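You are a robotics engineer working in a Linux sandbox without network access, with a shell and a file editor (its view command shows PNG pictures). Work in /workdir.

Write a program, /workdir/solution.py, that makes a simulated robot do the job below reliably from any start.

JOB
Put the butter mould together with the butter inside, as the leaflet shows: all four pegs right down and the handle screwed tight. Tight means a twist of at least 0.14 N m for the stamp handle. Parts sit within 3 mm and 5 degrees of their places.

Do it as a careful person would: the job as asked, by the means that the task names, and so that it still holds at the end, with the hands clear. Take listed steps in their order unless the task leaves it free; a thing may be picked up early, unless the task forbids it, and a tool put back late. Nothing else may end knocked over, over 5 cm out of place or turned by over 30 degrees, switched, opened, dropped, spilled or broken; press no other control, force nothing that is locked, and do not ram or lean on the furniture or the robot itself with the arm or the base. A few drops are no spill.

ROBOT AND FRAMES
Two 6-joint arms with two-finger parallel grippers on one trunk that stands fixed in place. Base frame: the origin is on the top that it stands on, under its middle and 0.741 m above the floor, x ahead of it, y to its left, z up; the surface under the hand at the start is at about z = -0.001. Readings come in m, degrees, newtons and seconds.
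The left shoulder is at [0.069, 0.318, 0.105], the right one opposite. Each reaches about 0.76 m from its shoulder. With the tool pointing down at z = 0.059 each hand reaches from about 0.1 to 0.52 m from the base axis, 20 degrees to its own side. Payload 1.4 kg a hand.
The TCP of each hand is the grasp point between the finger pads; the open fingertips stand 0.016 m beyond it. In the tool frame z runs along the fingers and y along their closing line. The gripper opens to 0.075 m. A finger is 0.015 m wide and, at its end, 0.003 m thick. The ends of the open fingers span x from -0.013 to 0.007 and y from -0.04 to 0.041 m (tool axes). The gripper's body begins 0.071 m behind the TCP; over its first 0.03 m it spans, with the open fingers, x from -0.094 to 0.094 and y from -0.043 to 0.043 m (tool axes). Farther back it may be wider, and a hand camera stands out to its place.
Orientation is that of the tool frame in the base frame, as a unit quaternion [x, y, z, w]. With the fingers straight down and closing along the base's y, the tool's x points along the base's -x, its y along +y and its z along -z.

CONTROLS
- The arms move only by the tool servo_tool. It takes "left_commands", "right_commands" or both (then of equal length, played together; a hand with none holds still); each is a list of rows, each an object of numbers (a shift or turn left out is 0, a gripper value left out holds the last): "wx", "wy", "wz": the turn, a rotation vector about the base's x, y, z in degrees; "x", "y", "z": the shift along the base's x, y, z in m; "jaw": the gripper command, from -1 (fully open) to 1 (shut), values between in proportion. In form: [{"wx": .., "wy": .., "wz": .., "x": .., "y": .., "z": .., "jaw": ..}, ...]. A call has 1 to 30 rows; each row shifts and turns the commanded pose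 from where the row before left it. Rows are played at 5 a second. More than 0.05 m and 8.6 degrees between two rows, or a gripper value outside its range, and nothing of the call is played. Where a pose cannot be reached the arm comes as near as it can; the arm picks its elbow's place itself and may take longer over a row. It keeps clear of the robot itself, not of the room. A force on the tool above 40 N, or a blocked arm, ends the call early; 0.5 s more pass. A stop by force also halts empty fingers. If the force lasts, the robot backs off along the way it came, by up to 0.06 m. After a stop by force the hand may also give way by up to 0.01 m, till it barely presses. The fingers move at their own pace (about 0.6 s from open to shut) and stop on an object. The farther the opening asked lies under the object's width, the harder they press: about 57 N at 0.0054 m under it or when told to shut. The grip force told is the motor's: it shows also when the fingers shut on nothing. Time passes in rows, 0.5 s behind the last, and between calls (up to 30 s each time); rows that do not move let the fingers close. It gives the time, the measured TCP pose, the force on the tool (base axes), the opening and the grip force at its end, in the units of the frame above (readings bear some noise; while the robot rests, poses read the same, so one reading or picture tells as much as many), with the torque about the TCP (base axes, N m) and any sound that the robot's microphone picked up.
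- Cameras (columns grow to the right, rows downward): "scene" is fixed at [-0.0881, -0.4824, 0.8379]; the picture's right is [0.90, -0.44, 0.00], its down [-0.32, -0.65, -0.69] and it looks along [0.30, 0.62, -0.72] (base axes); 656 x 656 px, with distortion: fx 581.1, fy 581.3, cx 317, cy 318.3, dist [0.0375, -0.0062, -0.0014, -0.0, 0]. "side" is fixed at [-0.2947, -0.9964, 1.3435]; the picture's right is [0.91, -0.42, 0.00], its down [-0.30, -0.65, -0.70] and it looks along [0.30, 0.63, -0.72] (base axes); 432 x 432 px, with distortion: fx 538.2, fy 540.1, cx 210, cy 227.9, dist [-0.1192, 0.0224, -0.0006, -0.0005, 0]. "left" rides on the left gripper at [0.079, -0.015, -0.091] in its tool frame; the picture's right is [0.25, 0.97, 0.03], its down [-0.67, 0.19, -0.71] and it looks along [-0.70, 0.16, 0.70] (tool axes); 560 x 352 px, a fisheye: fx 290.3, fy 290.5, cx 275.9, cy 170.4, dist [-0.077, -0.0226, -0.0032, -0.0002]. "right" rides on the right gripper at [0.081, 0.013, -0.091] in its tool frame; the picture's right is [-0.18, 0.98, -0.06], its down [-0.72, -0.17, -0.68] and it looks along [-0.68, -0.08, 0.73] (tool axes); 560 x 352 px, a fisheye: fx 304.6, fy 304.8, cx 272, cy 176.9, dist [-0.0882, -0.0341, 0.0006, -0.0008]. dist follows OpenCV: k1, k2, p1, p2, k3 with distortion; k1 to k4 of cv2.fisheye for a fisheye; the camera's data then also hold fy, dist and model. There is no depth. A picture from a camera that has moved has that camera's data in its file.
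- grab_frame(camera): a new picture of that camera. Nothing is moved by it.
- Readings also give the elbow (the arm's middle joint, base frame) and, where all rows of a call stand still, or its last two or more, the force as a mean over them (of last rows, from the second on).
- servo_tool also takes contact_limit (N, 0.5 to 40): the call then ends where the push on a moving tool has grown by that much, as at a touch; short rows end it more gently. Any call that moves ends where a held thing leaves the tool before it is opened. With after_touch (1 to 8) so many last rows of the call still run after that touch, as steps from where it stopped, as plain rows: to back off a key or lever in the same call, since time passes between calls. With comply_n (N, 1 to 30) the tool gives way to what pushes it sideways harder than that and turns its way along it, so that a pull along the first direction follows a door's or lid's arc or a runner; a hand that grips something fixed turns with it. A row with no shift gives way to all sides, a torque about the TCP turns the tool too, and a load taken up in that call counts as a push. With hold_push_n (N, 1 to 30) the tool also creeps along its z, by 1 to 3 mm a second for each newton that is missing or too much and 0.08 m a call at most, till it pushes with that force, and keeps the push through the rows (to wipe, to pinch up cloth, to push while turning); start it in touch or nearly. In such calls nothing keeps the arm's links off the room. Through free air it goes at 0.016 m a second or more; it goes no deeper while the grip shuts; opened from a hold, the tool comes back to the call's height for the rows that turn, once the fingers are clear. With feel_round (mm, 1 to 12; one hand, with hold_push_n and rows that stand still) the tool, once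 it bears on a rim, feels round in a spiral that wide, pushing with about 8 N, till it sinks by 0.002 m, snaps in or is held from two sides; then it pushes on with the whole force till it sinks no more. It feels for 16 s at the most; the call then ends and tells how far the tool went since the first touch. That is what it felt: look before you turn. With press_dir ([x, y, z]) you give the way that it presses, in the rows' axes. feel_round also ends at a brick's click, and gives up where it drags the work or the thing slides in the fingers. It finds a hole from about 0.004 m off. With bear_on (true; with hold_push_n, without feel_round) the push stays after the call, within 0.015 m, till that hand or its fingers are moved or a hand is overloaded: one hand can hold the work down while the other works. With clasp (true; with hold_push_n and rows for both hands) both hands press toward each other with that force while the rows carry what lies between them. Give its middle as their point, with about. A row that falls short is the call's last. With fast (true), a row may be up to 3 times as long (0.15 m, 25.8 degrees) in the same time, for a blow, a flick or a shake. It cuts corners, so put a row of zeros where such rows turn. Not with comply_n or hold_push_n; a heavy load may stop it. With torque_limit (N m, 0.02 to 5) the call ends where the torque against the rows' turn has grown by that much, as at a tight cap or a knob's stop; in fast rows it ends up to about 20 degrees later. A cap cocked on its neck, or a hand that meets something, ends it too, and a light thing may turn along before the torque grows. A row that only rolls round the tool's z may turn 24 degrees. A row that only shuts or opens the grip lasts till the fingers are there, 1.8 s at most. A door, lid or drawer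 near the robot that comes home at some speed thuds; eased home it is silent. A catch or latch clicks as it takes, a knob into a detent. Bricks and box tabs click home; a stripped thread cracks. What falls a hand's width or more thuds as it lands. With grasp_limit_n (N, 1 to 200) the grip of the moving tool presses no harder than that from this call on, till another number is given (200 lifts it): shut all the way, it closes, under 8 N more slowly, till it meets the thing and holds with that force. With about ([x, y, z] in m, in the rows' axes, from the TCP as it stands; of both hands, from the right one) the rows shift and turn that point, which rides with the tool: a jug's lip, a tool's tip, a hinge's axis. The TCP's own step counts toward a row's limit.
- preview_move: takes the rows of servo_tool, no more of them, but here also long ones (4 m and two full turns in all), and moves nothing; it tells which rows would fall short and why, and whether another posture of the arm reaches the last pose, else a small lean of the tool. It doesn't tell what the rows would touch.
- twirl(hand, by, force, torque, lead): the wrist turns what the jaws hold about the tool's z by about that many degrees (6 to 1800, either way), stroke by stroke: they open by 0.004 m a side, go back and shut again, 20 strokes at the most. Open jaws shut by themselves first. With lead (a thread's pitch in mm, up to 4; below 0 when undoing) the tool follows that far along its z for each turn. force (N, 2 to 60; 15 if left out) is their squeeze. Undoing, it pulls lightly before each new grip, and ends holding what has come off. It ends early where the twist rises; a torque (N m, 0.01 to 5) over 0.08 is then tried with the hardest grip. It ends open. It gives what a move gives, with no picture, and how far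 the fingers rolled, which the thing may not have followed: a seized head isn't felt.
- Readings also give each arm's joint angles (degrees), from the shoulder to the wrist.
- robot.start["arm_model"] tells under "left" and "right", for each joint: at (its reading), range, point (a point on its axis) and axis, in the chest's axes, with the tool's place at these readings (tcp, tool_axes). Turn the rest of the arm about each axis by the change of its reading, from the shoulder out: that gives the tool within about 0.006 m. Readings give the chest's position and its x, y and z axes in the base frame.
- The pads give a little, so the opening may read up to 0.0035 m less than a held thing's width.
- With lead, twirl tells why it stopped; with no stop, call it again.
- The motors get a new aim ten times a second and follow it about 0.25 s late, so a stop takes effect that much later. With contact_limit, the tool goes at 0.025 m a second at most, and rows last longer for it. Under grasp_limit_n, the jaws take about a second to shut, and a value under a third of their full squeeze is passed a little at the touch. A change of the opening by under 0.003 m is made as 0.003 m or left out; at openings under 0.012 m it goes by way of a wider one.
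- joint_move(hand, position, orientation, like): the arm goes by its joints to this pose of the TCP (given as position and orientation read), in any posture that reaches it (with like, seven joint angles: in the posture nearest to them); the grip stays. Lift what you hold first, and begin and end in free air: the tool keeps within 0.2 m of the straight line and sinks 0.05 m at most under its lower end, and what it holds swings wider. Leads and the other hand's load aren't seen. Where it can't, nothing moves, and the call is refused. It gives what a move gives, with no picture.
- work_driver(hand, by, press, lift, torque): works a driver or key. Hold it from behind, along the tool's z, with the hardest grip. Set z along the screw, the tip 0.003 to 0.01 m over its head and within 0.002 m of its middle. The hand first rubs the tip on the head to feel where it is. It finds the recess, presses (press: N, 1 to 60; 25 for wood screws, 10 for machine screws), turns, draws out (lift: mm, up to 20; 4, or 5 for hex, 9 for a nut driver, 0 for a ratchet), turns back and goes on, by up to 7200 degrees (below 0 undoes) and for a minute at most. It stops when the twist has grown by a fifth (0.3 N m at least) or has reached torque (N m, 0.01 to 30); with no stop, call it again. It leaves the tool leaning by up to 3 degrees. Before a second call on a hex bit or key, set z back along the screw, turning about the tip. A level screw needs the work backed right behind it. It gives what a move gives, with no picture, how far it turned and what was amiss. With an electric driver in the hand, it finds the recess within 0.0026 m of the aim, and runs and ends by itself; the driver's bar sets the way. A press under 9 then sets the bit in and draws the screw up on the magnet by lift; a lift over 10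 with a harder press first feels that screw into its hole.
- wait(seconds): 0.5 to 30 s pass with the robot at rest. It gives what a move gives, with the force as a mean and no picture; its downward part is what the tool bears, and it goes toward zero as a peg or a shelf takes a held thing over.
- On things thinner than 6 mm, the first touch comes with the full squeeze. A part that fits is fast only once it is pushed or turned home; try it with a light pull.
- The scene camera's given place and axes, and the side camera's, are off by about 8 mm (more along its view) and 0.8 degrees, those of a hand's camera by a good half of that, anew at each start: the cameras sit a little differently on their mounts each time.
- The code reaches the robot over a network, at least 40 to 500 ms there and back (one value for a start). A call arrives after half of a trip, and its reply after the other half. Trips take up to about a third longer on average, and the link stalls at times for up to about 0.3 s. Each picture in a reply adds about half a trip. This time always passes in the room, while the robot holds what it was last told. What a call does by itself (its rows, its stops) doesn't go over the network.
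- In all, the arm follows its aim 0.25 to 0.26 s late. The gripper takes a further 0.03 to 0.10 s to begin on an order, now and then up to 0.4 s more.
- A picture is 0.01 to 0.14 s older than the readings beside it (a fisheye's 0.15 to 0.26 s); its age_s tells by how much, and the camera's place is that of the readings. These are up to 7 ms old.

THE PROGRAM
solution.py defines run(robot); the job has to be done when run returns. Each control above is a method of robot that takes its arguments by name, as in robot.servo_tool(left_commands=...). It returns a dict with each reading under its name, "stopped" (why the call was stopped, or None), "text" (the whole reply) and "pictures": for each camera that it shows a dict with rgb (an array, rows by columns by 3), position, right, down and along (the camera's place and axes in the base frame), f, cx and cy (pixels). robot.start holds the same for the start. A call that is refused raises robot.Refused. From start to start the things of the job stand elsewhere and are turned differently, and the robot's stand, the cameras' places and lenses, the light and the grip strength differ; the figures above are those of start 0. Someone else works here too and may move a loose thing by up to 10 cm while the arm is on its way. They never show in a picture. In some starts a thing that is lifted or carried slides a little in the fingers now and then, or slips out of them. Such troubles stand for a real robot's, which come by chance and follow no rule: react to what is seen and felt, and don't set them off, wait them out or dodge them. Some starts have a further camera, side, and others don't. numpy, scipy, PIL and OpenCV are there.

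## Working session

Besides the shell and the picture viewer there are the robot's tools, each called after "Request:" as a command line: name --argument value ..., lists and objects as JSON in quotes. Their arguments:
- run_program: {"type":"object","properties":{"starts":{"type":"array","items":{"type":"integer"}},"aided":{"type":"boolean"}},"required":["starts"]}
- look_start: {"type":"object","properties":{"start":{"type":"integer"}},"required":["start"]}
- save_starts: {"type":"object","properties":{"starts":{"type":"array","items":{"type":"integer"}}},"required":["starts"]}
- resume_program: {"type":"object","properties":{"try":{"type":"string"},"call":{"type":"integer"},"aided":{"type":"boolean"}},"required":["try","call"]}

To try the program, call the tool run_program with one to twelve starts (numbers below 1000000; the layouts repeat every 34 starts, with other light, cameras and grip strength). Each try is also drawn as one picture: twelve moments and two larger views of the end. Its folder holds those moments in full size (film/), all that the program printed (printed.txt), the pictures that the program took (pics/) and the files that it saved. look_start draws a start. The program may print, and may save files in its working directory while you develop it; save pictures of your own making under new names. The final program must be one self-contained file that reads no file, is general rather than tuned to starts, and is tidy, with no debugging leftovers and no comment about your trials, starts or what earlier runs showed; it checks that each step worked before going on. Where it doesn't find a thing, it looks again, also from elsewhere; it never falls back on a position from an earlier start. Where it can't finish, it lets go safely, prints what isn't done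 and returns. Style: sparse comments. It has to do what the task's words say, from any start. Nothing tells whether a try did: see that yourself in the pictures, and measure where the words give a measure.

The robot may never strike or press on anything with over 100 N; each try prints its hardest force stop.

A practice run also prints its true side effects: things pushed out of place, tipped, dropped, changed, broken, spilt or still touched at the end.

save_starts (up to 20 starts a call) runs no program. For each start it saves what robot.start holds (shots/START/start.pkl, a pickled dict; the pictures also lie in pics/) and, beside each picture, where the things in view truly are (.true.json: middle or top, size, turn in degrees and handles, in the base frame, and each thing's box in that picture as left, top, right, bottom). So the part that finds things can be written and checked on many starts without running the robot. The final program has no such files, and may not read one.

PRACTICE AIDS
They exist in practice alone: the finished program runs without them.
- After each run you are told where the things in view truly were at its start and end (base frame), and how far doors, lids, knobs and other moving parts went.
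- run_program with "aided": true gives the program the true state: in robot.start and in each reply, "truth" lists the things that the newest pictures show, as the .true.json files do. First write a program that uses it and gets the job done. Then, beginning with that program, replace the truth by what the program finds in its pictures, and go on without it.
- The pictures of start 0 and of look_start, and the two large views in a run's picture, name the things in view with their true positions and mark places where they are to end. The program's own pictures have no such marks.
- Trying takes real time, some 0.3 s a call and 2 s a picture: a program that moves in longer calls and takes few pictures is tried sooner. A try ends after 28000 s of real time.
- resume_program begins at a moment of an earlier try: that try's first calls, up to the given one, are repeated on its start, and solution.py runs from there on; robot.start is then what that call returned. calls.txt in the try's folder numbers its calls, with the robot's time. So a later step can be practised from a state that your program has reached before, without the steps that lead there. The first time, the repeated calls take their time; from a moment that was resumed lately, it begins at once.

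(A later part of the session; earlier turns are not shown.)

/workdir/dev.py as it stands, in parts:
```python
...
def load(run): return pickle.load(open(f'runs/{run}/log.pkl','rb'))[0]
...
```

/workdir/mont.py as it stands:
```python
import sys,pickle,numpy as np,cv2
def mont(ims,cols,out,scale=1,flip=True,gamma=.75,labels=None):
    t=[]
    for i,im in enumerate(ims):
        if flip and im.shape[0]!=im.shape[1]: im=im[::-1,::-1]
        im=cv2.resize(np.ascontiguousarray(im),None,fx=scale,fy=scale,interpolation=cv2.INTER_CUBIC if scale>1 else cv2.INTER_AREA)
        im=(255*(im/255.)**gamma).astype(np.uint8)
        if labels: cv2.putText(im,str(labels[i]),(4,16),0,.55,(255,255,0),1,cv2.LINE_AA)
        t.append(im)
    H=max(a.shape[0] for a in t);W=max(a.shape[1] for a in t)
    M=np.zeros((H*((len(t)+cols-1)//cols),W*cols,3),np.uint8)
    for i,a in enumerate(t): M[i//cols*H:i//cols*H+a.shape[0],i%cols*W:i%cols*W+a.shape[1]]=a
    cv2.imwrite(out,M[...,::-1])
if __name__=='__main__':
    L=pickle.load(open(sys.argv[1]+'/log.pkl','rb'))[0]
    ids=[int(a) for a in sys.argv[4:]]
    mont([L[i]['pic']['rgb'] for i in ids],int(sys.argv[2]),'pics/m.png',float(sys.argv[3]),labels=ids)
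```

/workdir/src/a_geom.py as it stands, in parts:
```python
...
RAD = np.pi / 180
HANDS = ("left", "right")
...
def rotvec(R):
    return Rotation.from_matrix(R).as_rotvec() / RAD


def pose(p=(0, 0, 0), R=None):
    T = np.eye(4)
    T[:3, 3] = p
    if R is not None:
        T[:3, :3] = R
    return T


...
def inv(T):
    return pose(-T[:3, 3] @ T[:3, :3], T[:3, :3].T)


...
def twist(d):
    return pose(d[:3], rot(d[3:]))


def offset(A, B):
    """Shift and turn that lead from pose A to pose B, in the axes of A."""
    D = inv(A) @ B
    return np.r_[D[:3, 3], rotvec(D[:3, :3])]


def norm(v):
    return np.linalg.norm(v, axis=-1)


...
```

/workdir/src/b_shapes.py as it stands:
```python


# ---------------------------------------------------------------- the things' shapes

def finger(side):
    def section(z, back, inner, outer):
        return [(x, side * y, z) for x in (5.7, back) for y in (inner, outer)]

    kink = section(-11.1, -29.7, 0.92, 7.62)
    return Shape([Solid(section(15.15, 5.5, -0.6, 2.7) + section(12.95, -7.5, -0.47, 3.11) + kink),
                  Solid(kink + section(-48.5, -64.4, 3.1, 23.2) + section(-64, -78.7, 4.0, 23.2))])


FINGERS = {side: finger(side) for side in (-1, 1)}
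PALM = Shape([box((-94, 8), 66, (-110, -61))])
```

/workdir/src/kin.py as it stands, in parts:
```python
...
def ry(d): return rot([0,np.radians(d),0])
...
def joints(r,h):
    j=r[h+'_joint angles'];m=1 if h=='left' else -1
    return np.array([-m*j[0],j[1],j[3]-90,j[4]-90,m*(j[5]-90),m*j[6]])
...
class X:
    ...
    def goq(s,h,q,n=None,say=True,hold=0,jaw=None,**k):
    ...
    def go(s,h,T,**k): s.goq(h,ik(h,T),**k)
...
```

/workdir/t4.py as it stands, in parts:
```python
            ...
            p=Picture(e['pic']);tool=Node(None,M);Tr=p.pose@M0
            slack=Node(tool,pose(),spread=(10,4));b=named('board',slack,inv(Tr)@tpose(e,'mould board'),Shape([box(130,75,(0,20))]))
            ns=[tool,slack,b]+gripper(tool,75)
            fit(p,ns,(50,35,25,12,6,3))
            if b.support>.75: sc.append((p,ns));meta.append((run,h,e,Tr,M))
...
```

View /workdir/pics/m.png

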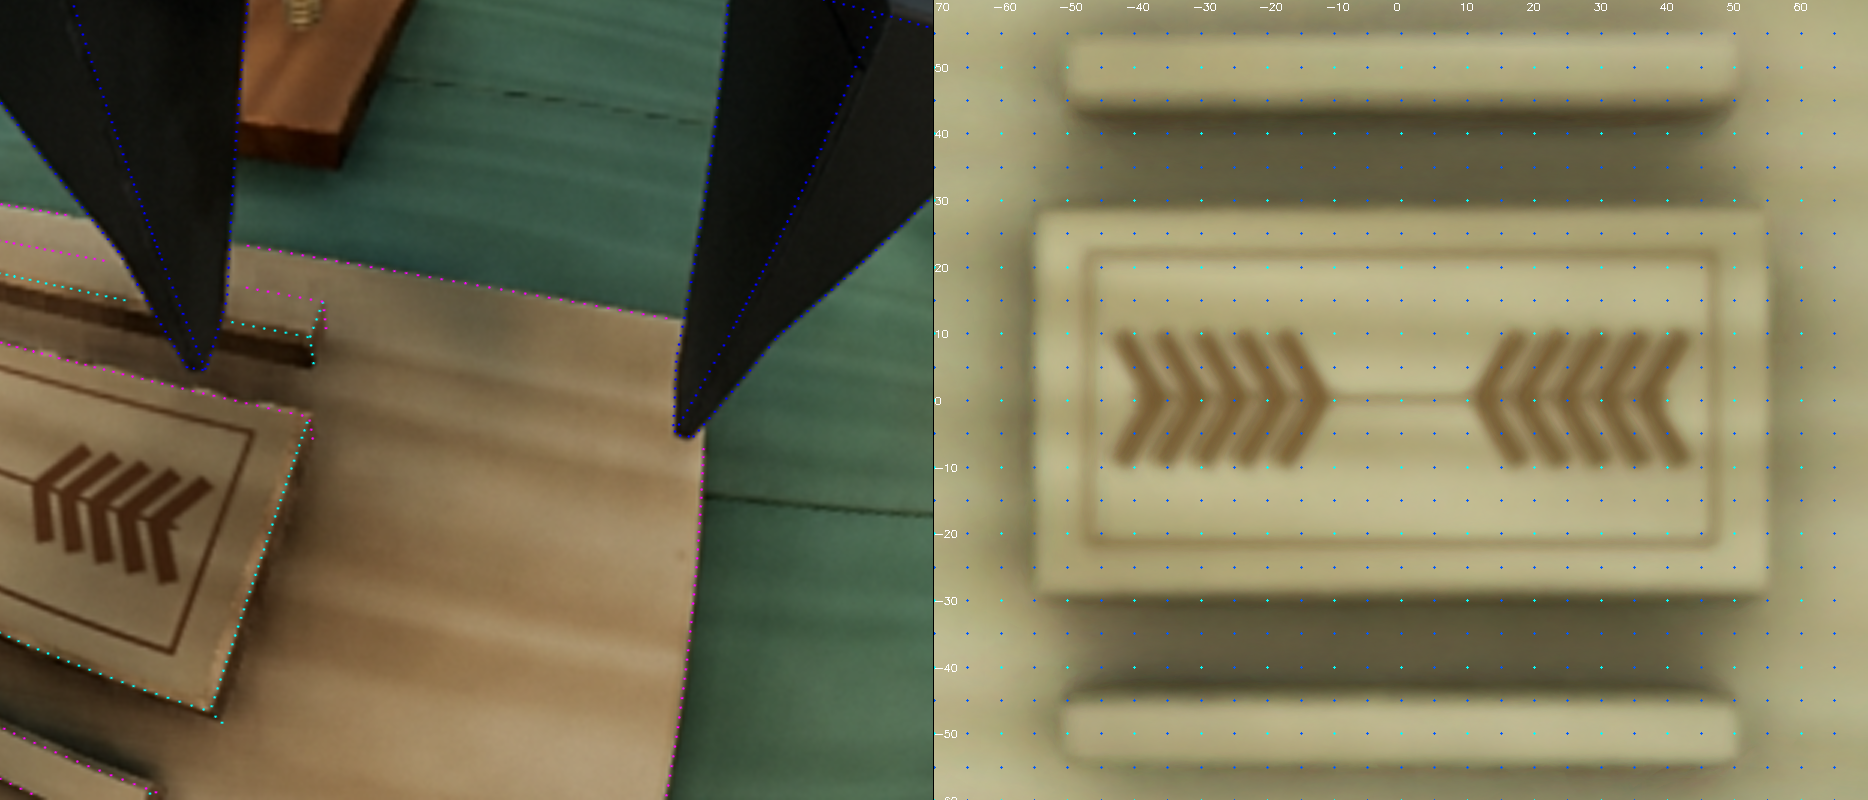

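```bash
cd /workdir && cat > src/d_kin.py <<'E'


# ---------------------------------------------------------------- the arms' kinematics
# Joints, alike for both arms: swing, shoulder, elbow, wrist pitch, wrist lean, roll. At zero the tool points down.

DOWN = np.diag([-1.0, 1.0, -1.0])
FOOT = {"left": np.array([60.0, 300, 105]), "right": np.array([60.0, -300, 105])}
AXES = np.array([Z, Y, Y, Y, X, Z])
LINKS = np.array([[20, 0, 0], [0, 0, 264], [245, 0, 60], [0, 0, -74], [0, 0, 0], [-44, 0, -166.3]])
LOW = np.array([-140, -80, -86, -176, -86, -116.0])
HIGH = np.array([140, 116, 83, -3.5, 86, 116.0])


def spin(axis, degrees):
    K = np.cross(np.eye(3), axis)
    a = np.asarray(degrees)[..., None, None] * RAD
    return np.eye(3) + np.sin(a) * K + (1 - np.cos(a)) * (K @ K)


def skeleton(hand, q):
    """The ends of the links, and the tool's pose, for any array of joint angles."""
    R, p, ends = np.eye(3), FOOT[hand], []
    for i in range(6):
        R = R @ spin(AXES[i], q[..., i])
        p = p + R @ LINKS[i]
        ends.append(p)
    T = np.zeros(q.shape[:-1] + (4, 4))
    T[..., :3, :3], T[..., :3, 3], T[..., 3, 3] = R @ DOWN, p, 1
    return np.stack(ends, -2), T


def forward(hand, q):
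    return skeleton(hand, q)[1]


def inverse(hand, T):
    R = T[..., :3, :3] @ DOWN
    wrist = T[..., :3, 3] - R @ LINKS[5] - FOOT[hand]
    swing = np.arctan2(wrist[..., 1], wrist[..., 0])
    R = spin(Z, -swing / RAD) @ R
    pitch = np.arctan2(R[..., 0, 2], R[..., 2, 2])
    lean = -np.arcsin(R[..., 1, 2].clip(-1, 1))
    roll = np.arctan2(R[..., 1, 0], R[..., 1, 1])
    out = norm(wrist[..., :2]) - LINKS[3, 2] * np.sin(pitch) - LINKS[0, 0]
    up = wrist[..., 2] - LINKS[3, 2] * np.cos(pitch)
    a, b, c = norm(LINKS[1]), norm(LINKS[2]), np.hypot(out, up)
    shoulder = np.arctan2(out, up) - np.arccos(np.clip((a * a + c * c - b * b) / (2 * a * c), -1, 1))
    elbow = np.arccos(np.clip((c * c - a * a - b * b) / (2 * a * b), -1, 1)) - np.arctan2(LINKS[2, 0], LINKS[2, 2])
    return np.stack([swing, shoulder, elbow, pitch - shoulder - elbow, lean, roll], -1) / RAD
E
echo "exec(open('/workdir/src/d_kin.py').read())
def canon(j,h):
    m=1 if h=='left' else -1
    return np.array([-m*j[0],j[1],j[3]-90,j[4]-90,m*(j[5]-90),m*j[6]])" >> dev.py
sed -i "s/^par=dict(L=130.*/par=dict(L=129.6,W=74.6,H=16.2,px=54.6,py=28.5,pz=26.1,rx=50,r0=45,r1=54,rz=27.5)/; s/Shape(\[box(130,75,(0,20))\])/Shape([box(129.6,74.6,(0,16.2))])/; s/fit(p,ns,(50,35,25,12,6,3))/fit(p,ns,(70,50,35,25,12,6,3))/" t4.py; python3 t4.py
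cat > t5.py <<'E'
from dev import *
C=pickle.load(open('cal.pkl','rb'))
def grav(h,q):
    e,T=skeleton(h,q);R=np.eye(3);tau=[]
    cm=[(0,e[0]),(1.3,(e[0]+e[1])/2),(1.0,(e[1]+e[2])/2),(.45,e[2]*.5+e[3]*.5),(.35,e[3]),(.8,e[3]*.5+e[5]*.5)]
    org=[FOOT[h],*e[:5]]
    for i in range(6):
        ax=R@AXES[i];R=R@spin(AXES[i],q[i]);tau.append(sum(np.cross(c-org[i],-Z*m*9.81e-3)@ax for m,c in cm[i:]))
    return np.array(tau)
for run in('007_start10','007_start26','007_start27'):
  JL=pickle.load(open(f'runs/{run}/log.pkl','rb'))[1]
  for h in HANDS:
    D=[c for c in C if c[0]==run and c[1]==h]
    Q=np.array([canon(c[2],h) for c in D]);G=np.array([grav(h,q) for q in Q])
    dq=np.array([min([j for j in JL if j[0]==h],key=lambda j:norm(j[3]-q))[1] for q in Q])
    B0=D[0][5]@pose(Z*1.5)
    raw=np.array([offset(forward(h,q),B0@inv(c[4])) for q,c in zip(Q,D)])
    print(run,h,len(D),'raw',raw.mean(0),raw.std(0))
    J=np.array([inverse(h,B0@inv(c[4]))-q for q,c in zip(Q,D)]);print('  joint err',J.mean(0),J.std(0))
    for use in('o','og','ob','ogb','ogbs','ogbsd'):
        def res(x):
            B=B0@twist(x[:6]);Tm=twist(x[6:12]);q=Q+x[12:18]+('g' in use)*x[18:24]*G+('b' in use)*x[24:30]*np.tanh(G/.05)+('s' in use)*x[30:36]*Q/57+('d' in use)*x[36:42]*np.sign(dq)
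            r=np.array([offset(T@Tm,B@inv(c[4])) for T,c in zip(forward(h,q),D)])
            return np.r_[(r/[.4,.4,.4,.15,.15,.15]).ravel(),x/np.r_[.5,.5,.5,.02,.02,.4,.7,.7,.7,.2,.2,.2,[5]*30]]
        s=least_squares(res,np.zeros(42));r=s.fun[:-42].reshape(-1,6)*[.4,.4,.4,.15,.15,.15]
        print('  ',use,r.std(0))
    print(s.x.reshape(-1,6))
E
python3 t5.py
```

```text
bad 007_start26 left 0.4513888888888889
bad 007_start26 left 0.6311475409836066
bad 007_start26 left 0.5481927710843374
bad 007_start26 left 0.5961538461538461
bad 007_start26 left 0.4228571428571429
bad 007_start26 left 0.3918918918918919
bad 007_start26 left 0.4855072463768116
bad 007_start26 right 0.7176470588235294
bad 007_start27 left 0.5672514619883041
bad 007_start27 left 0.7291666666666666
reach 8 n 49026 share 0.75 rms 0.53 bias -0.41
reach 5 n 49100 share 0.73 rms 0.46 bias 0.32
reach 3 n 49099 share 0.69 rms 0.40 bias 0.15
reach 3 n 49146 share 0.69 rms 0.39 bias 0.17
reach 3 n 49150 share 0.69 rms 0.39 bias 0.15
W=74.61(0.02), H=16.17(0.10), px=54.65(0.03), py=28.53(0.02), pz=26.04(0.10), rx=50.06(0.04), r0=44.92(0.03), r1=53.93(0.02), rz=27.38(0.10)
007_start10 left 22 raw [-1.    2.99  4.18 -1.13  0.56 -0.67] [7.63 5.16 1.68 1.61 2.27 0.35]
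  joint err [ 0.03  1.01 -0.31  1.15  2.45  0.18] [0.33 0.33 0.64 0.45 0.51 0.31]
   o [1.   0.68 0.66 0.24 0.23 0.21]
   og [0.91 0.69 0.66 0.19 0.21 0.18]
   ob [0.94 0.62 0.69 0.18 0.23 0.19]
   ogb [0.9  0.67 0.67 0.17 0.21 0.17]
   ogbs [0.89 0.59 0.66 0.18 0.2  0.15]
   ogbsd [0.52 0.43 0.5  0.17 0.19 0.09]
[[-0.27 -0.03 -0.15 -0.01  0.    0.61]
 [ 0.16  0.01 -0.55  0.12  0.64 -0.  ]
 [ 0.32 -0.88  0.91  0.27  2.72  0.97]
 [ 0.    0.39 -0.22  0.8   0.26 -6.06]
 [ 0.   -0.88  0.91  0.12  0.12  0.1 ]
 [ 0.45 -2.97 -0.05  0.24  0.54 -0.1 ]
 [-0.16 -0.06  0.02  0.01 -0.03 -0.09]]
007_start10 right 22 raw [-0.43  2.8   0.12  0.24 -0.47  2.8 ] [1.7  1.61 1.02 0.74 0.65 0.32]
  joint err [ 0.77 -0.83  0.58 -0.74 -0.72 -3.83] [0.42 0.46 0.27 0.41 0.22 0.37]
   o [0.88 0.62 0.61 0.19 0.2  0.21]
   og [0.66 0.45 0.55 0.18 0.17 0.2 ]
   ob [0.84 0.51 0.61 0.19 0.17 0.2 ]
   ogb [0.64 0.38 0.55 0.17 0.18 0.2 ]
   ogbs [0.62 0.4  0.53 0.17 0.17 0.21]
   ogbsd [0.34 0.38 0.5  0.15 0.16 0.13]
[[ 0.26  1.25  0.06 -0.01  0.04  1.01]
 [ 0.32  0.52 -1.34  0.03  0.06 -0.03]
 [ 0.39 -0.41 -0.95 -0.99 -0.5  -2.73]
 [ 0.    0.13  0.47  0.47 -0.14  0.73]
 [-0.   -0.41 -0.95 -0.05  0.12  0.01]
 [ 0.42 -0.08 -0.42 -0.27 -0.05 -0.01]
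 [-0.15 -0.07 -0.04 -0.07 -0.05 -0.07]]
007_start26 left 15 raw [ 7.33  1.75  5.96  0.8   3.04 -0.98] [14.45 11.17  4.37  6.18  3.68  1.27]
  joint err [ 1.76  6.83 -5.25  6.6   2.16 -2.86] [1.05 0.45 1.62 1.23 0.48 1.05]
   o [1.54 1.37 2.17 0.34 0.25 0.18]
   og [1.46 1.3  1.65 0.39 0.32 0.25]
   ob [1.25 1.18 2.26 0.35 0.24 0.2 ]
   ogb [1.45 1.29 1.66 0.39 0.32 0.25]
   ogbs [1.   0.95 1.09 0.38 0.21 0.3 ]
   ogbsd [0.63 0.84 0.88 0.34 0.17 0.28]
[[  1.84   1.64   0.02  -0.     0.01   1.62]
 [  0.56  -0.28   1.63   0.41   0.07   0.02]
 [  0.14   9.18 -13.12   6.85   2.55  -1.06]
 [ -0.    -2.39   4.1   -3.73  -0.66  -9.66]
 [ -0.     9.18 -13.12   0.08   0.28   0.82]
 [ -2.61  17.25   0.39  -0.38   0.63   0.34]
 [ -0.25  -0.13   0.01   0.03  -0.07   0.12]]
007_start26 right 21 raw [-0.56 -0.89  2.06  0.37  0.28 -1.07] [1.16 1.65 0.98 0.69 0.99 0.16]
  joint err [ 0.59  0.64 -0.59  0.06 -1.3   0.49] [0.21 0.25 0.37 0.3  0.22 0.18]
   o [0.83 0.73 0.66 0.22 0.2  0.2 ]
   og [0.7  0.6  0.57 0.19 0.13 0.17]
   ob [0.71 0.75 0.67 0.19 0.17 0.18]
   ogb [0.69 0.62 0.58 0.19 0.13 0.17]
   ogbs [0.67 0.59 0.52 0.19 0.14 0.16]
   ogbsd [0.46 0.5  0.41 0.17 0.12 0.1 ]
[[-0.36  0.32  0.12  0.01 -0.02 -0.  ]
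 [ 0.56  0.21  0.19 -0.03  0.1  -0.01]
 [ 0.39 -1.34  0.04  0.19 -1.16  0.55]
 [ 0.    0.55 -0.11  1.1   0.37 -4.09]
 [-0.   -1.34  0.04  0.04  0.07  0.14]
 [ 0.18 -3.53  0.28  0.84  0.04 -0.01]
 [-0.17 -0.03  0.03 -0.01 -0.08 -0.02]]
007_start27 left 20 raw [ 6.65  2.03 -0.98  0.2   1.36  0.89] [15.37  7.66 14.82  2.05  1.43  0.45]
  joint err [ 0.81  1.05 -1.56  3.31 -0.83 -2.16] [1.52 1.71 1.81 2.25 0.34 1.49]
   o [15.48  5.08 13.67  0.74  0.77  0.33]
   og [15.41  5.01 13.53  0.8   0.83  0.35]
   ob [15.41  5.13 13.64  0.81  0.8   0.33]
   ogb [15.34  5.07 13.48  0.84  0.83  0.37]
   ogbs [14.5   5.28 12.35  0.7   0.87  0.54]
   ogbsd [13.49  4.92 12.19  0.79  1.11  0.57]
[[ -2.72  -4.51  -3.63  -0.    -0.12  -0.34]
 [ -0.09  -2.36 -13.29   0.27  -0.81   0.15]
 [ -3.01   8.9  -24.26  -4.4   -1.38  -2.55]
 [  0.    -2.37   9.07 -17.   -13.12   8.17]
 [ -0.     8.89 -24.26   0.69   1.18   0.01]
 [ -4.17   8.1  -13.57 -17.33  -7.07   0.57]
 [ -0.49   0.62  -0.15  -0.64  -0.84  -0.22]]
007_start27 right 22 raw [-0.81 -4.53  3.13  1.77  0.76 -3.05] [3.23 2.11 2.52 1.23 2.23 0.41]
  joint err [ 0.95  1.68 -1.07  1.05 -2.63  2.33] [0.57 0.42 0.62 0.59 0.32 0.49]
   o [1.   0.82 0.74 0.2  0.24 0.21]
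   og [0.81 0.68 0.68 0.2  0.2  0.2 ]
   ob [0.72 0.69 0.84 0.2  0.2  0.2 ]
   ogb [0.77 0.68 0.69 0.2  0.2  0.2 ]
   ogbs [0.67 0.65 0.59 0.22 0.21 0.21]
   ogbsd [0.51 0.5  0.56 0.22 0.2  0.15]
[[ 2.35 -0.55 -0.13 -0.03  0.03  0.71]
 [ 0.3   0.82  1.4   0.09  0.39 -0.06]
 [ 0.89  2.42 -3.8   1.2  -2.45  3.57]
 [-0.   -0.72  1.3  -0.83  0.65  3.64]
 [ 0.    2.42 -3.8   0.05 -0.04 -0.6 ]
 [-0.73  5.34  0.06 -0.45  0.16 -0.02]
 [-0.17 -0.06 -0.03 -0.05  0.   -0.03]]
```

```bash
cd /workdir
cat > t6.py <<'E'
from dev import *
for run in('007_start10','007_start26','007_start27'):
  JL=pickle.load(open(f'runs/{run}/log.pkl','rb'))[1]
  for h in HANDS:
    D=[j for j in JL if j[0]==h]
    lag=np.array([j[2]-j[3] for j in D]);dq=np.array([j[1] for j in D]);tau=[]
    for j in D:
        q=j[3];T=forward(h,q);Ts=forward(h,q+np.eye(6)*.01)
        J=np.array([np.r_[(A[:3,3]-T[:3,3])/1000,rotvec(A[:3,:3]@T[:3,:3].T)*RAD] for A in Ts])/(.01*RAD)
        tau.append(-J@np.r_[j[5],j[6]])
    tau=np.array(tau);ok=abs(lag).max(1)<3
    print(run,h,ok.sum(),len(ok),'kp',(tau*lag)[ok].sum(0)/(lag*lag)[ok].sum(0)/RAD)
    for s in(1,-1):
        print('   ',s,np.array([np.median(lag[ok&(dq[:,i]*s>3),i]) for i in range(6)]),np.array([np.std(lag[ok&(dq[:,i]*s>3),i]) for i in range(6)]))
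E
python3 t6.py
cat src/kin.py > solution.py; cat >> solution.py <<'E'
def run(robot):
    x=X(robot);h='left';rng=np.random.default_rng(0);out=[]
    def rec(tag): out.append((tag,x.q[h].copy(),{k:v for k,v in x.r.items() if k.startswith(h) or k=='clock'}))
    for n in (2,5,10):
      for k in range(10):
        p=np.array([.33,.25,.15])+rng.uniform(-.015,.015,3)
        x.go(h,pose(p+[0,0,.02],ry(-10)@DOWN),say=False);rec('up')
        x.go(h,pose(p-[0,0,.02],ry(-10)@DOWN),say=False,n=n);rec(('down',n))
        x.r=robot.wait(seconds=.5);rec(('wait',n))
    D=np.array([.5,1.0,1.0,.85,.8,.6])
    for rep in range(3):
      for js in ([1],[3,4,5],[0,2]):
        for a in (.1,.2,.4,.8,1.5):
          for s in (1,-1):
            q=joints(x.r,h);q[js]+=s*(D[js]+a)
            x.goq(h,q,n=2,say=False,hold=1);rec(('step',tuple(js),a,s))
    pickle.dump(out,open('log.pkl','wb'))
E
```

```text
007_start10 left 37 37 kp [ 40.22 -17.78  78.56 -51.06   4.81   3.15]
    1 [0.31 1.02 0.8  0.76 0.9  0.51] [0.13 0.22 0.27 0.23 0.38 0.59]
    -1 [-0.2  -1.08 -1.2  -0.82 -0.93 -0.89] [0.19 0.41 0.3  0.32 0.21 0.47]
007_start10 right 34 34 kp [ 29.2  -11.34  70.4  -34.96   1.56   1.38]
    1 [0.42 0.73 0.95 0.56 0.73 0.52] [0.14 0.32 0.25 0.24 0.16 0.18]
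    -1 [-0.4  -0.76 -0.91 -0.79 -0.64 -0.58] [0.15 0.32 0.32 0.17 0.23 0.44]
007_start26 left 33 35 kp [ 26.37 -16.62  73.71 -24.26  -0.66   2.58]
    1 [0.28 0.99 0.56 0.78 0.56 0.71] [0.19 0.23 0.26 0.7  0.15 0.39]
    -1 [-0.5  -0.76 -1.04 -0.56 -0.79 -0.66] [0.16 0.24 0.28 0.34 0.16 0.61]
007_start26 right 36 36 kp [ 39.42 -26.56  80.07 -50.83   2.46   2.47]
    1 [0.19 0.94 0.7  0.69 0.94 0.87] [0.19 0.24 0.22 0.36 0.39 0.29]
    -1 [-0.48 -1.01 -1.05 -0.67 -0.61 -0.44] [0.17 0.34 0.27 0.22 0.29 0.48]
007_start27 left 35 35 kp [ 30.98 -30.53  84.15 -48.84   1.     1.33]
    1 [0.38 1.04 0.7  0.8  0.59 0.52] [0.23 0.17 0.19 0.48 0.19 0.47]
    -1 [-0.27 -1.16 -1.32 -0.86 -0.77 -0.87] [0.13 0.38 0.35 0.2  0.15 0.43]
007_start27 right 37 37 kp [ 21.74 -15.35  68.96 -22.7   -2.6    2.07]
    1 [0.4  0.72 0.8  0.88 0.88 0.64] [0.14 0.18 0.18 0.19 0.5  0.28]
    -1 [-0.62 -0.78 -1.07 -0.78 -0.68 -0.57] [0.15 0.24 0.15 0.24 0.29 0.65]
```

Request:
run_program --starts '[9,26]' --aided true

```text
start 9: the program ran to its end; ended at 220 s after 180 calls; force stops 0; side effects: none; picture: runs/008_start9/film.png
truly, at the start (base frame, m): mould board middle [0.237, 0.043, 0.012], turned 94.0 degrees; long side middle [0.289, 0.319, 0.039], turned 66.0 degrees; long side middle [0.336, 0.297, 0.039], turned 66.0 degrees; end piece middle [0.194, 0.361, 0.039], turned 66.0 degrees; end piece middle [0.241, 0.34, 0.039], turned 66.0 degrees; peg middle [0.167, -0.152, 0.037], turned 55.0 degrees; peg middle [0.172, -0.197, 0.037], turned 19.0 degrees; peg middle [0.178, -0.243, 0.037], turned 48.0 degrees; peg middle [0.183, -0.289, 0.037], turned -94.0 degrees; butter block middle [0.437, 0.104, 0.019], turned 116.0 degrees; butter stamp middle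 [0.455, -0.173, 0.019], turned -164.0 degrees; stamp handle middle [0.499, 0.19, 0.013], turned -102.0 degrees; butter tile middle [0.415, -0.25, 0.001], turned 106.0 degrees; slotted holder middle [0.265, 0.329, 0.008], turned -114.0 degrees; peg holder middle [0.175, -0.22, 0.015], turned -83.0 degrees; lid middle [0.702, 0.446, 0.123], turned -28.0 degrees
truly, at the end (base frame, m): mould board middle [0.237, 0.043, 0.012], turned 94.0 degrees; long side middle [0.289, 0.319, 0.039], turned 66.0 degrees; long side middle [0.336, 0.297, 0.039], turned 66.0 degrees; end piece middle [0.194, 0.361, 0.039], turned 66.0 degrees; end piece middle [0.241, 0.34, 0.039], turned 66.0 degrees; peg middle [0.167, -0.152, 0.037], turned 55.0 degrees; peg middle [0.172, -0.197, 0.037], turned 19.0 degrees; peg middle [0.178, -0.243, 0.037], turned 48.0 degrees; peg middle [0.183, -0.289, 0.037], turned -94.0 degrees; butter block middle [0.437, 0.104, 0.019], turned 116.0 degrees; butter stamp middle [0.455, -0.173, 0.019], turned -164.0 degrees; stamp handle middle [0.499, 0.19, 0.013], turned -102.0 degrees; butter tile middle [0.415, -0.25, 0.001], turned 106.0 degrees; slotted holder middle [0.265, 0.329, 0.008], turned -114.0 degrees; peg holder middle [0.175, -0.22, 0.015], turned -83.0 degrees; leaflet middle [0.698, -0.05, 0.13], turned -77.0 degrees

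start 26: the program ran to its end; ended at 220 s after 180 calls; force stops 0; side effects: none; picture: runs/008_start26/film.png
truly, at the start (base frame, m): mould board middle [0.281, 0.042, 0.013], turned 99.0 degrees; long side middle [0.319, 0.354, 0.04], turned 129.0 degrees; long side middle [0.36, 0.386, 0.04], turned 129.0 degrees; end piece middle [0.238, 0.289, 0.04], turned 129.0 degrees; end piece middle [0.279, 0.321, 0.04], turned 129.0 degrees; peg middle [0.147, -0.143, 0.038], turned 159.0 degrees; peg middle [0.146, -0.189, 0.038], turned -164.0 degrees; peg middle [0.145, -0.235, 0.038], turned -57.0 degrees; peg middle [0.144, -0.281, 0.038], turned -42.0 degrees; butter block middle [0.396, -0.198, 0.028], turned 23.0 degrees; butter stamp middle [0.494, -0.045, 0.014], turned -47.0 degrees; stamp handle middle [0.432, 0.137, 0.014], turned -91.0 degrees; butter tile middle [0.364, -0.247, 0.002], turned -93.0 degrees; slotted holder middle [0.299, 0.337, 0.009], turned -51.0 degrees; peg holder middle [0.146, -0.212, 0.016], turned -91.0 degrees; leaflet middle [0.685, 0.111, 0.131], turned -87.0 degrees
truly, at the end (base frame, m): mould board middle [0.281, 0.042, 0.013], turned 99.0 degrees; long side middle [0.319, 0.354, 0.04], turned 129.0 degrees; long side middle [0.36, 0.386, 0.04], turned 129.0 degrees; end piece middle [0.238, 0.289, 0.04], turned 129.0 degrees; end piece middle [0.279, 0.321, 0.04], turned 129.0 degrees; peg middle [0.147, -0.143, 0.038], turned 159.0 degrees; peg middle [0.146, -0.189, 0.038], turned -164.0 degrees; peg middle [0.145, -0.235, 0.038], turned -57.0 degrees; peg middle [0.144, -0.281, 0.038], turned -42.0 degrees; butter block middle [0.396, -0.198, 0.028], turned 23.0 degrees; butter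 stamp middle [0.494, -0.045, 0.014], turned -47.0 degrees; stamp handle middle [0.432, 0.137, 0.014], turned -91.0 degrees; butter tile middle [0.364, -0.247, 0.002], turned -93.0 degrees; slotted holder middle [0.299, 0.337, 0.009], turned -51.0 degrees; peg holder middle [0.146, -0.212, 0.016], turned -91.0 degrees; leaflet middle [0.685, 0.111, 0.131], turned -87.0 degrees
```

```bash
cd /workdir && cat > t7.py <<'E'
from dev import *
h='left'
def fine(r):
    q0=canon(r[h+'_joint angles'],h)
    def f(q):
        e,T=skeleton(h,q);return np.r_[(q-q0)/.04,(T[:3,3]-np.array(r[h+'_position'])*1e3)/.12,(e[1]-np.array(r[h+'_elbow'])*1e3)/.12]
    return q0,f(q0)[6:]*.12
for run in('008_start9','008_start26'):
    O=pickle.load(open(f'runs/{run}/log.pkl','rb'))
    F=[fine(o[2]) for o in O];Q=np.array([f[0] for f in F]);print('res',np.mean([f[1] for f in F],0),np.std([f[1] for f in F],0))
    for tag in[(a,n) for n in(2,5,10) for a in('down','wait')]:
        l=np.array([o[1]-q for o,q in zip(O,Q) if o[0]==tag]);P=np.array([forward(h,q)[:3,3]-forward(h,o[1])[:3,3] for o,q in zip(O,Q) if o[0]==tag]);print(tag,l.mean(0),l.std(0),P.std(0))
    for js in ((1,),(3,4,5),(0,2)):
      for a in(.1,.2,.4,.8,1.5):
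        d=np.array([(Q[i]-Q[i-1])*o[0][3] for i,o in enumerate(O) if o[0][:3]==('step',js,a)])
        print(js,a,d.mean(0),d.std(0))
E
python3 t7.py
```

```text
res [ 0.02 -0.01 -0.07  0.04 -0.02 -0.04] [0.2  0.2  0.22 0.37 0.33 0.22]
('down', 2) [ 0.09 -0.44  0.84 -2.19  0.27  0.04] [0.27 0.62 0.24 0.11 0.24 0.43] [0.61 1.18 3.15]
('wait', 2) [ 0.06 -0.38  0.75 -0.79  0.27  0.04] [0.27 0.55 0.27 0.16 0.24 0.43] [0.76 1.06 2.98]
('down', 5) [-0.07 -0.52  0.92 -1.49  0.21  0.18] [0.3  0.62 0.14 0.11 0.25 0.41] [0.49 1.43 2.53]
('wait', 5) [-0.07 -0.5   0.86 -0.91  0.21  0.18] [0.3  0.62 0.13 0.12 0.25 0.41] [0.69 1.41 2.62]
('down', 10) [-0.04 -0.66  1.04 -1.29  0.17  0.18] [0.21 0.43 0.18 0.12 0.25 0.35] [0.42 1.09 2.49]
('wait', 10) [-0.04 -0.62  1.   -0.98  0.17  0.19] [0.21 0.4  0.18 0.1  0.25 0.34] [0.37 1.08 2.36]
(1,) 0.1 [ 0.05  0.22  0.02 -0.02  0.    0.  ] [0.08 0.18 0.04 0.04 0.   0.  ]
(1,) 0.2 [ 0.07  0.18  0.   -0.03 -0.03  0.  ] [0.05 0.12 0.   0.05 0.05 0.  ]
(1,) 0.4 [-0.02  0.13  0.02 -0.03  0.    0.  ] [0.09 0.07 0.04 0.05 0.   0.  ]
(1,) 0.8 [-0.03  0.88  0.02 -0.03  0.02  0.  ] [0.05 0.13 0.04 0.05 0.04 0.  ]
(1,) 1.5 [-0.02  1.45  0.   -0.03  0.08  0.  ] [0.07 0.17 0.   0.05 0.04 0.  ]
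(3, 4, 5) 0.1 [0.07 0.03 0.   0.33 0.18 0.17] [0.05 0.05 0.   0.26 0.04 0.18]
(3, 4, 5) 0.2 [0.02 0.   0.   0.4  0.32 0.22] [0.09 0.   0.   0.31 0.12 0.18]
(3, 4, 5) 0.4 [0.   0.   0.   0.53 0.48 0.43] [0.06 0.   0.   0.35 0.04 0.17]
(3, 4, 5) 0.8 [0.   0.   0.   0.78 0.9  0.85] [0.   0.   0.   0.33 0.08 0.13]
(3, 4, 5) 1.5 [-0.03 -0.03  0.    1.47  1.6   1.43] [0.05 0.05 0.   0.28 0.06 0.11]
(0, 2) 0.1 [ 0.38  0.    0.18  0.    0.   -0.07] [0.11 0.   0.13 0.   0.   0.07]
(0, 2) 0.2 [0.37 0.   0.2  0.   0.   0.  ] [0.05 0.   0.16 0.   0.   0.  ]
(0, 2) 0.4 [0.67 0.   0.62 0.   0.   0.  ] [0.11 0.   0.16 0.   0.   0.  ]
(0, 2) 0.8 [0.93 0.03 0.77 0.   0.07 0.  ] [0.14 0.05 0.15 0.   0.05 0.  ]
(0, 2) 1.5 [1.72 0.   1.67 0.   0.03 0.  ] [0.15 0.   0.16 0.   0.05 0.  ]
res [ 0.   -0.   -0.01  0.02  0.05 -0.06] [0.23 0.21 0.2  0.33 0.31 0.28]
('down', 2) [ 0.04 -0.32  0.81 -1.93  0.34 -0.03] [0.39 0.78 0.19 0.16 0.23 0.5 ] [0.81 1.66 3.03]
('wait', 2) [ 0.05 -0.27  0.67 -0.58  0.34 -0.04] [0.39 0.72 0.18 0.16 0.23 0.49] [0.76 1.64 3.  ]
('down', 5) [-0.23 -0.48  0.85 -1.2   0.38  0.23] [0.33 0.77 0.17 0.12 0.22 0.43] [0.7  1.61 3.52]
('wait', 5) [-0.24 -0.44  0.76 -0.61  0.38  0.23] [0.32 0.73 0.15 0.12 0.22 0.43] [0.65 1.55 3.33]
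('down', 10) [-0.21 -0.6   0.89 -0.99  0.34  0.24] [0.35 0.62 0.22 0.1  0.22 0.46] [0.79 1.7  2.8 ]
('wait', 10) [-0.21 -0.58  0.79 -0.68  0.33  0.23] [0.35 0.6  0.21 0.14 0.22 0.47] [0.73 1.76 2.79]
(1,) 0.1 [ 0.    0.08  0.2  -0.17  0.03 -0.03] [0.12 0.07 0.06 0.05 0.05 0.05]
(1,) 0.2 [-0.03  0.12  0.28 -0.2   0.05 -0.02] [0.12 0.11 0.04 0.   0.05 0.04]
(1,) 0.4 [ 0.07  0.38  0.37 -0.18  0.02 -0.02] [0.07 0.17 0.05 0.07 0.04 0.04]
(1,) 0.8 [-0.    0.58  0.42 -0.28  0.02  0.02] [0.08 0.17 0.04 0.04 0.04 0.04]
(1,) 1.5 [-0.05  1.43  0.53 -0.32  0.03  0.  ] [0.05 0.12 0.05 0.07 0.05 0.  ]
(3, 4, 5) 0.1 [0.03 0.02 0.07 0.3  0.22 0.08] [0.05 0.04 0.07 0.1  0.09 0.04]
(3, 4, 5) 0.2 [0.   0.   0.   0.57 0.43 0.33] [0.   0.   0.   0.21 0.09 0.12]
(3, 4, 5) 0.4 [0.03 0.   0.   0.63 0.53 0.25] [0.05 0.   0.   0.19 0.07 0.15]
(3, 4, 5) 0.8 [ 0.03  0.   -0.02  1.08  0.85  0.68] [0.09 0.   0.04 0.2  0.08 0.13]
(3, 4, 5) 1.5 [ 0.02  0.   -0.02  1.75  1.6   1.38] [0.04 0.   0.04 0.24 0.08 0.33]
(0, 2) 0.1 [ 0.27  0.    0.3  -0.    0.08 -0.08] [0.09 0.   0.19 0.08 0.04 0.09]
(0, 2) 0.2 [ 0.35 -0.02  0.28  0.02  0.07 -0.08] [0.08 0.04 0.12 0.04 0.05 0.04]
(0, 2) 0.4 [ 0.52 -0.02  0.45  0.03  0.03 -0.1 ] [0.11 0.04 0.17 0.05 0.05 0.  ]
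(0, 2) 0.8 [ 0.8   0.    1.    0.02  0.03 -0.15] [0.14 0.   0.12 0.04 0.05 0.05]
(0, 2) 1.5 [ 1.52  0.    1.77  0.02  0.12 -0.22] [0.18 0.   0.27 0.07 0.04 0.04]
```

```bash
cd /workdir && cat > t7.py <<'E'
from dev import *
h='left'
for run in('008_start26',):
    O=pickle.load(open(f'runs/{run}/log.pkl','rb'))
    for o in O[119:135]: print(o[0][1:],o[1],canon(o[2]['left_joint angles'],h),np.array(o[2]['left_position'])*1000,o[2]['left_force'])
E
python3 t7.py
```

```text
((0, 2), 1.5, -1) [-11.    4.6   5.5 -17.8   0.6   8.7] [-10.3   4.6   6.5 -17.9   0.5   8.9] [332.9 245.  135.9] [-1.8, 1.7, -2.7]
((1,), 0.1, 1) [-10.3   5.7   6.5 -17.9   0.5   8.9] [-10.1   4.7   6.7 -18.1   0.6   8.8] [333.3 246.2 134.8] [-1.4, -0.4, -0.2]
((1,), 0.1, -1) [-10.1   3.6   6.7 -18.1   0.6   8.8] [-10.    4.6   6.5 -17.9   0.6   8.8] [333.2 246.5 136. ] [1.8, -0.7, 0.7]
((1,), 0.2, 1) [-10.    5.8   6.5 -17.9   0.6   8.8] [-10.    4.7   6.7 -18.1   0.6   8.8] [333.3 247.  134.8] [-2.1, 0.8, -1.3]
((1,), 0.2, -1) [-10.    3.5   6.7 -18.1   0.6   8.8] [ -9.9   4.6   6.4 -17.9   0.5   8.8] [333.4 246.8 136.4] [2.0, 0.3, -0.2]
((1,), 0.4, 1) [ -9.9   6.    6.4 -17.9   0.5   8.8] [ -9.9   5.2   6.8 -18.    0.6   8.8] [333.2 246.8 132.3] [-3.0, 0.5, -1.7]
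((1,), 0.4, -1) [ -9.9   3.8   6.8 -18.    0.6   8.8] [-10.    4.9   6.4 -17.9   0.6   8.8] [333.5 246.7 134.5] [3.6, -0.7, 1.6]
((1,), 0.8, 1) [-10.    6.7   6.4 -17.9   0.6   8.8] [ -9.9   5.5   6.8 -18.2   0.6   8.8] [333.7 247.1 130.7] [-2.2, 0.1, 0.3]
((1,), 0.8, -1) [ -9.9   3.7   6.8 -18.2   0.6   8.8] [ -9.9   4.9   6.4 -17.9   0.5   8.8] [333.7 247.3 134.8] [3.0, -1.3, 0.8]
((1,), 1.5, 1) [ -9.9   7.4   6.4 -17.9   0.5   8.8] [ -9.9   6.3   7.  -18.2   0.6   8.8] [333.4 247.2 126.2] [-2.8, -0.2, -1.7]
((1,), 1.5, -1) [ -9.9   3.8   7.  -18.2   0.6   8.8] [ -9.9   5.    6.5 -17.9   0.5   8.8] [333.9 247.2 134.4] [3.5, -2.0, 0.8]
((3, 4, 5), 0.1, 1) [ -9.9    5.     6.5  -16.95   1.4    9.5 ] [ -9.9   5.    6.6 -17.5   0.8   8.9] [331.2 248.3 134. ] [-0.2, 0.1, 0.7]
((3, 4, 5), 0.1, -1) [ -9.9    5.     6.6  -18.45  -0.1    8.2 ] [ -9.9   5.    6.6 -17.6   0.5   8.8] [331.9 247.2 133.8] [-1.7, 0.0, -0.6]
((3, 4, 5), 0.2, 1) [ -9.9    5.     6.6  -16.55   1.5    9.6 ] [ -9.9   5.    6.6 -17.1   0.8   9. ] [330.1 248.2 133.9] [-1.0, -0.5, -0.2]
((3, 4, 5), 0.2, -1) [ -9.9    5.     6.6  -18.15  -0.2    8.2 ] [ -9.9   5.    6.6 -17.4   0.3   8.5] [330.8 247.  133.8] [-0.6, -0.4, -0.8]
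((3, 4, 5), 0.4, 1) [ -9.9    5.     6.6  -16.15   1.5    9.5 ] [ -9.9   5.    6.6 -16.6   0.7   8.6] [327.8 248.7 134.1] [-0.7, -0.8, 0.1]
```

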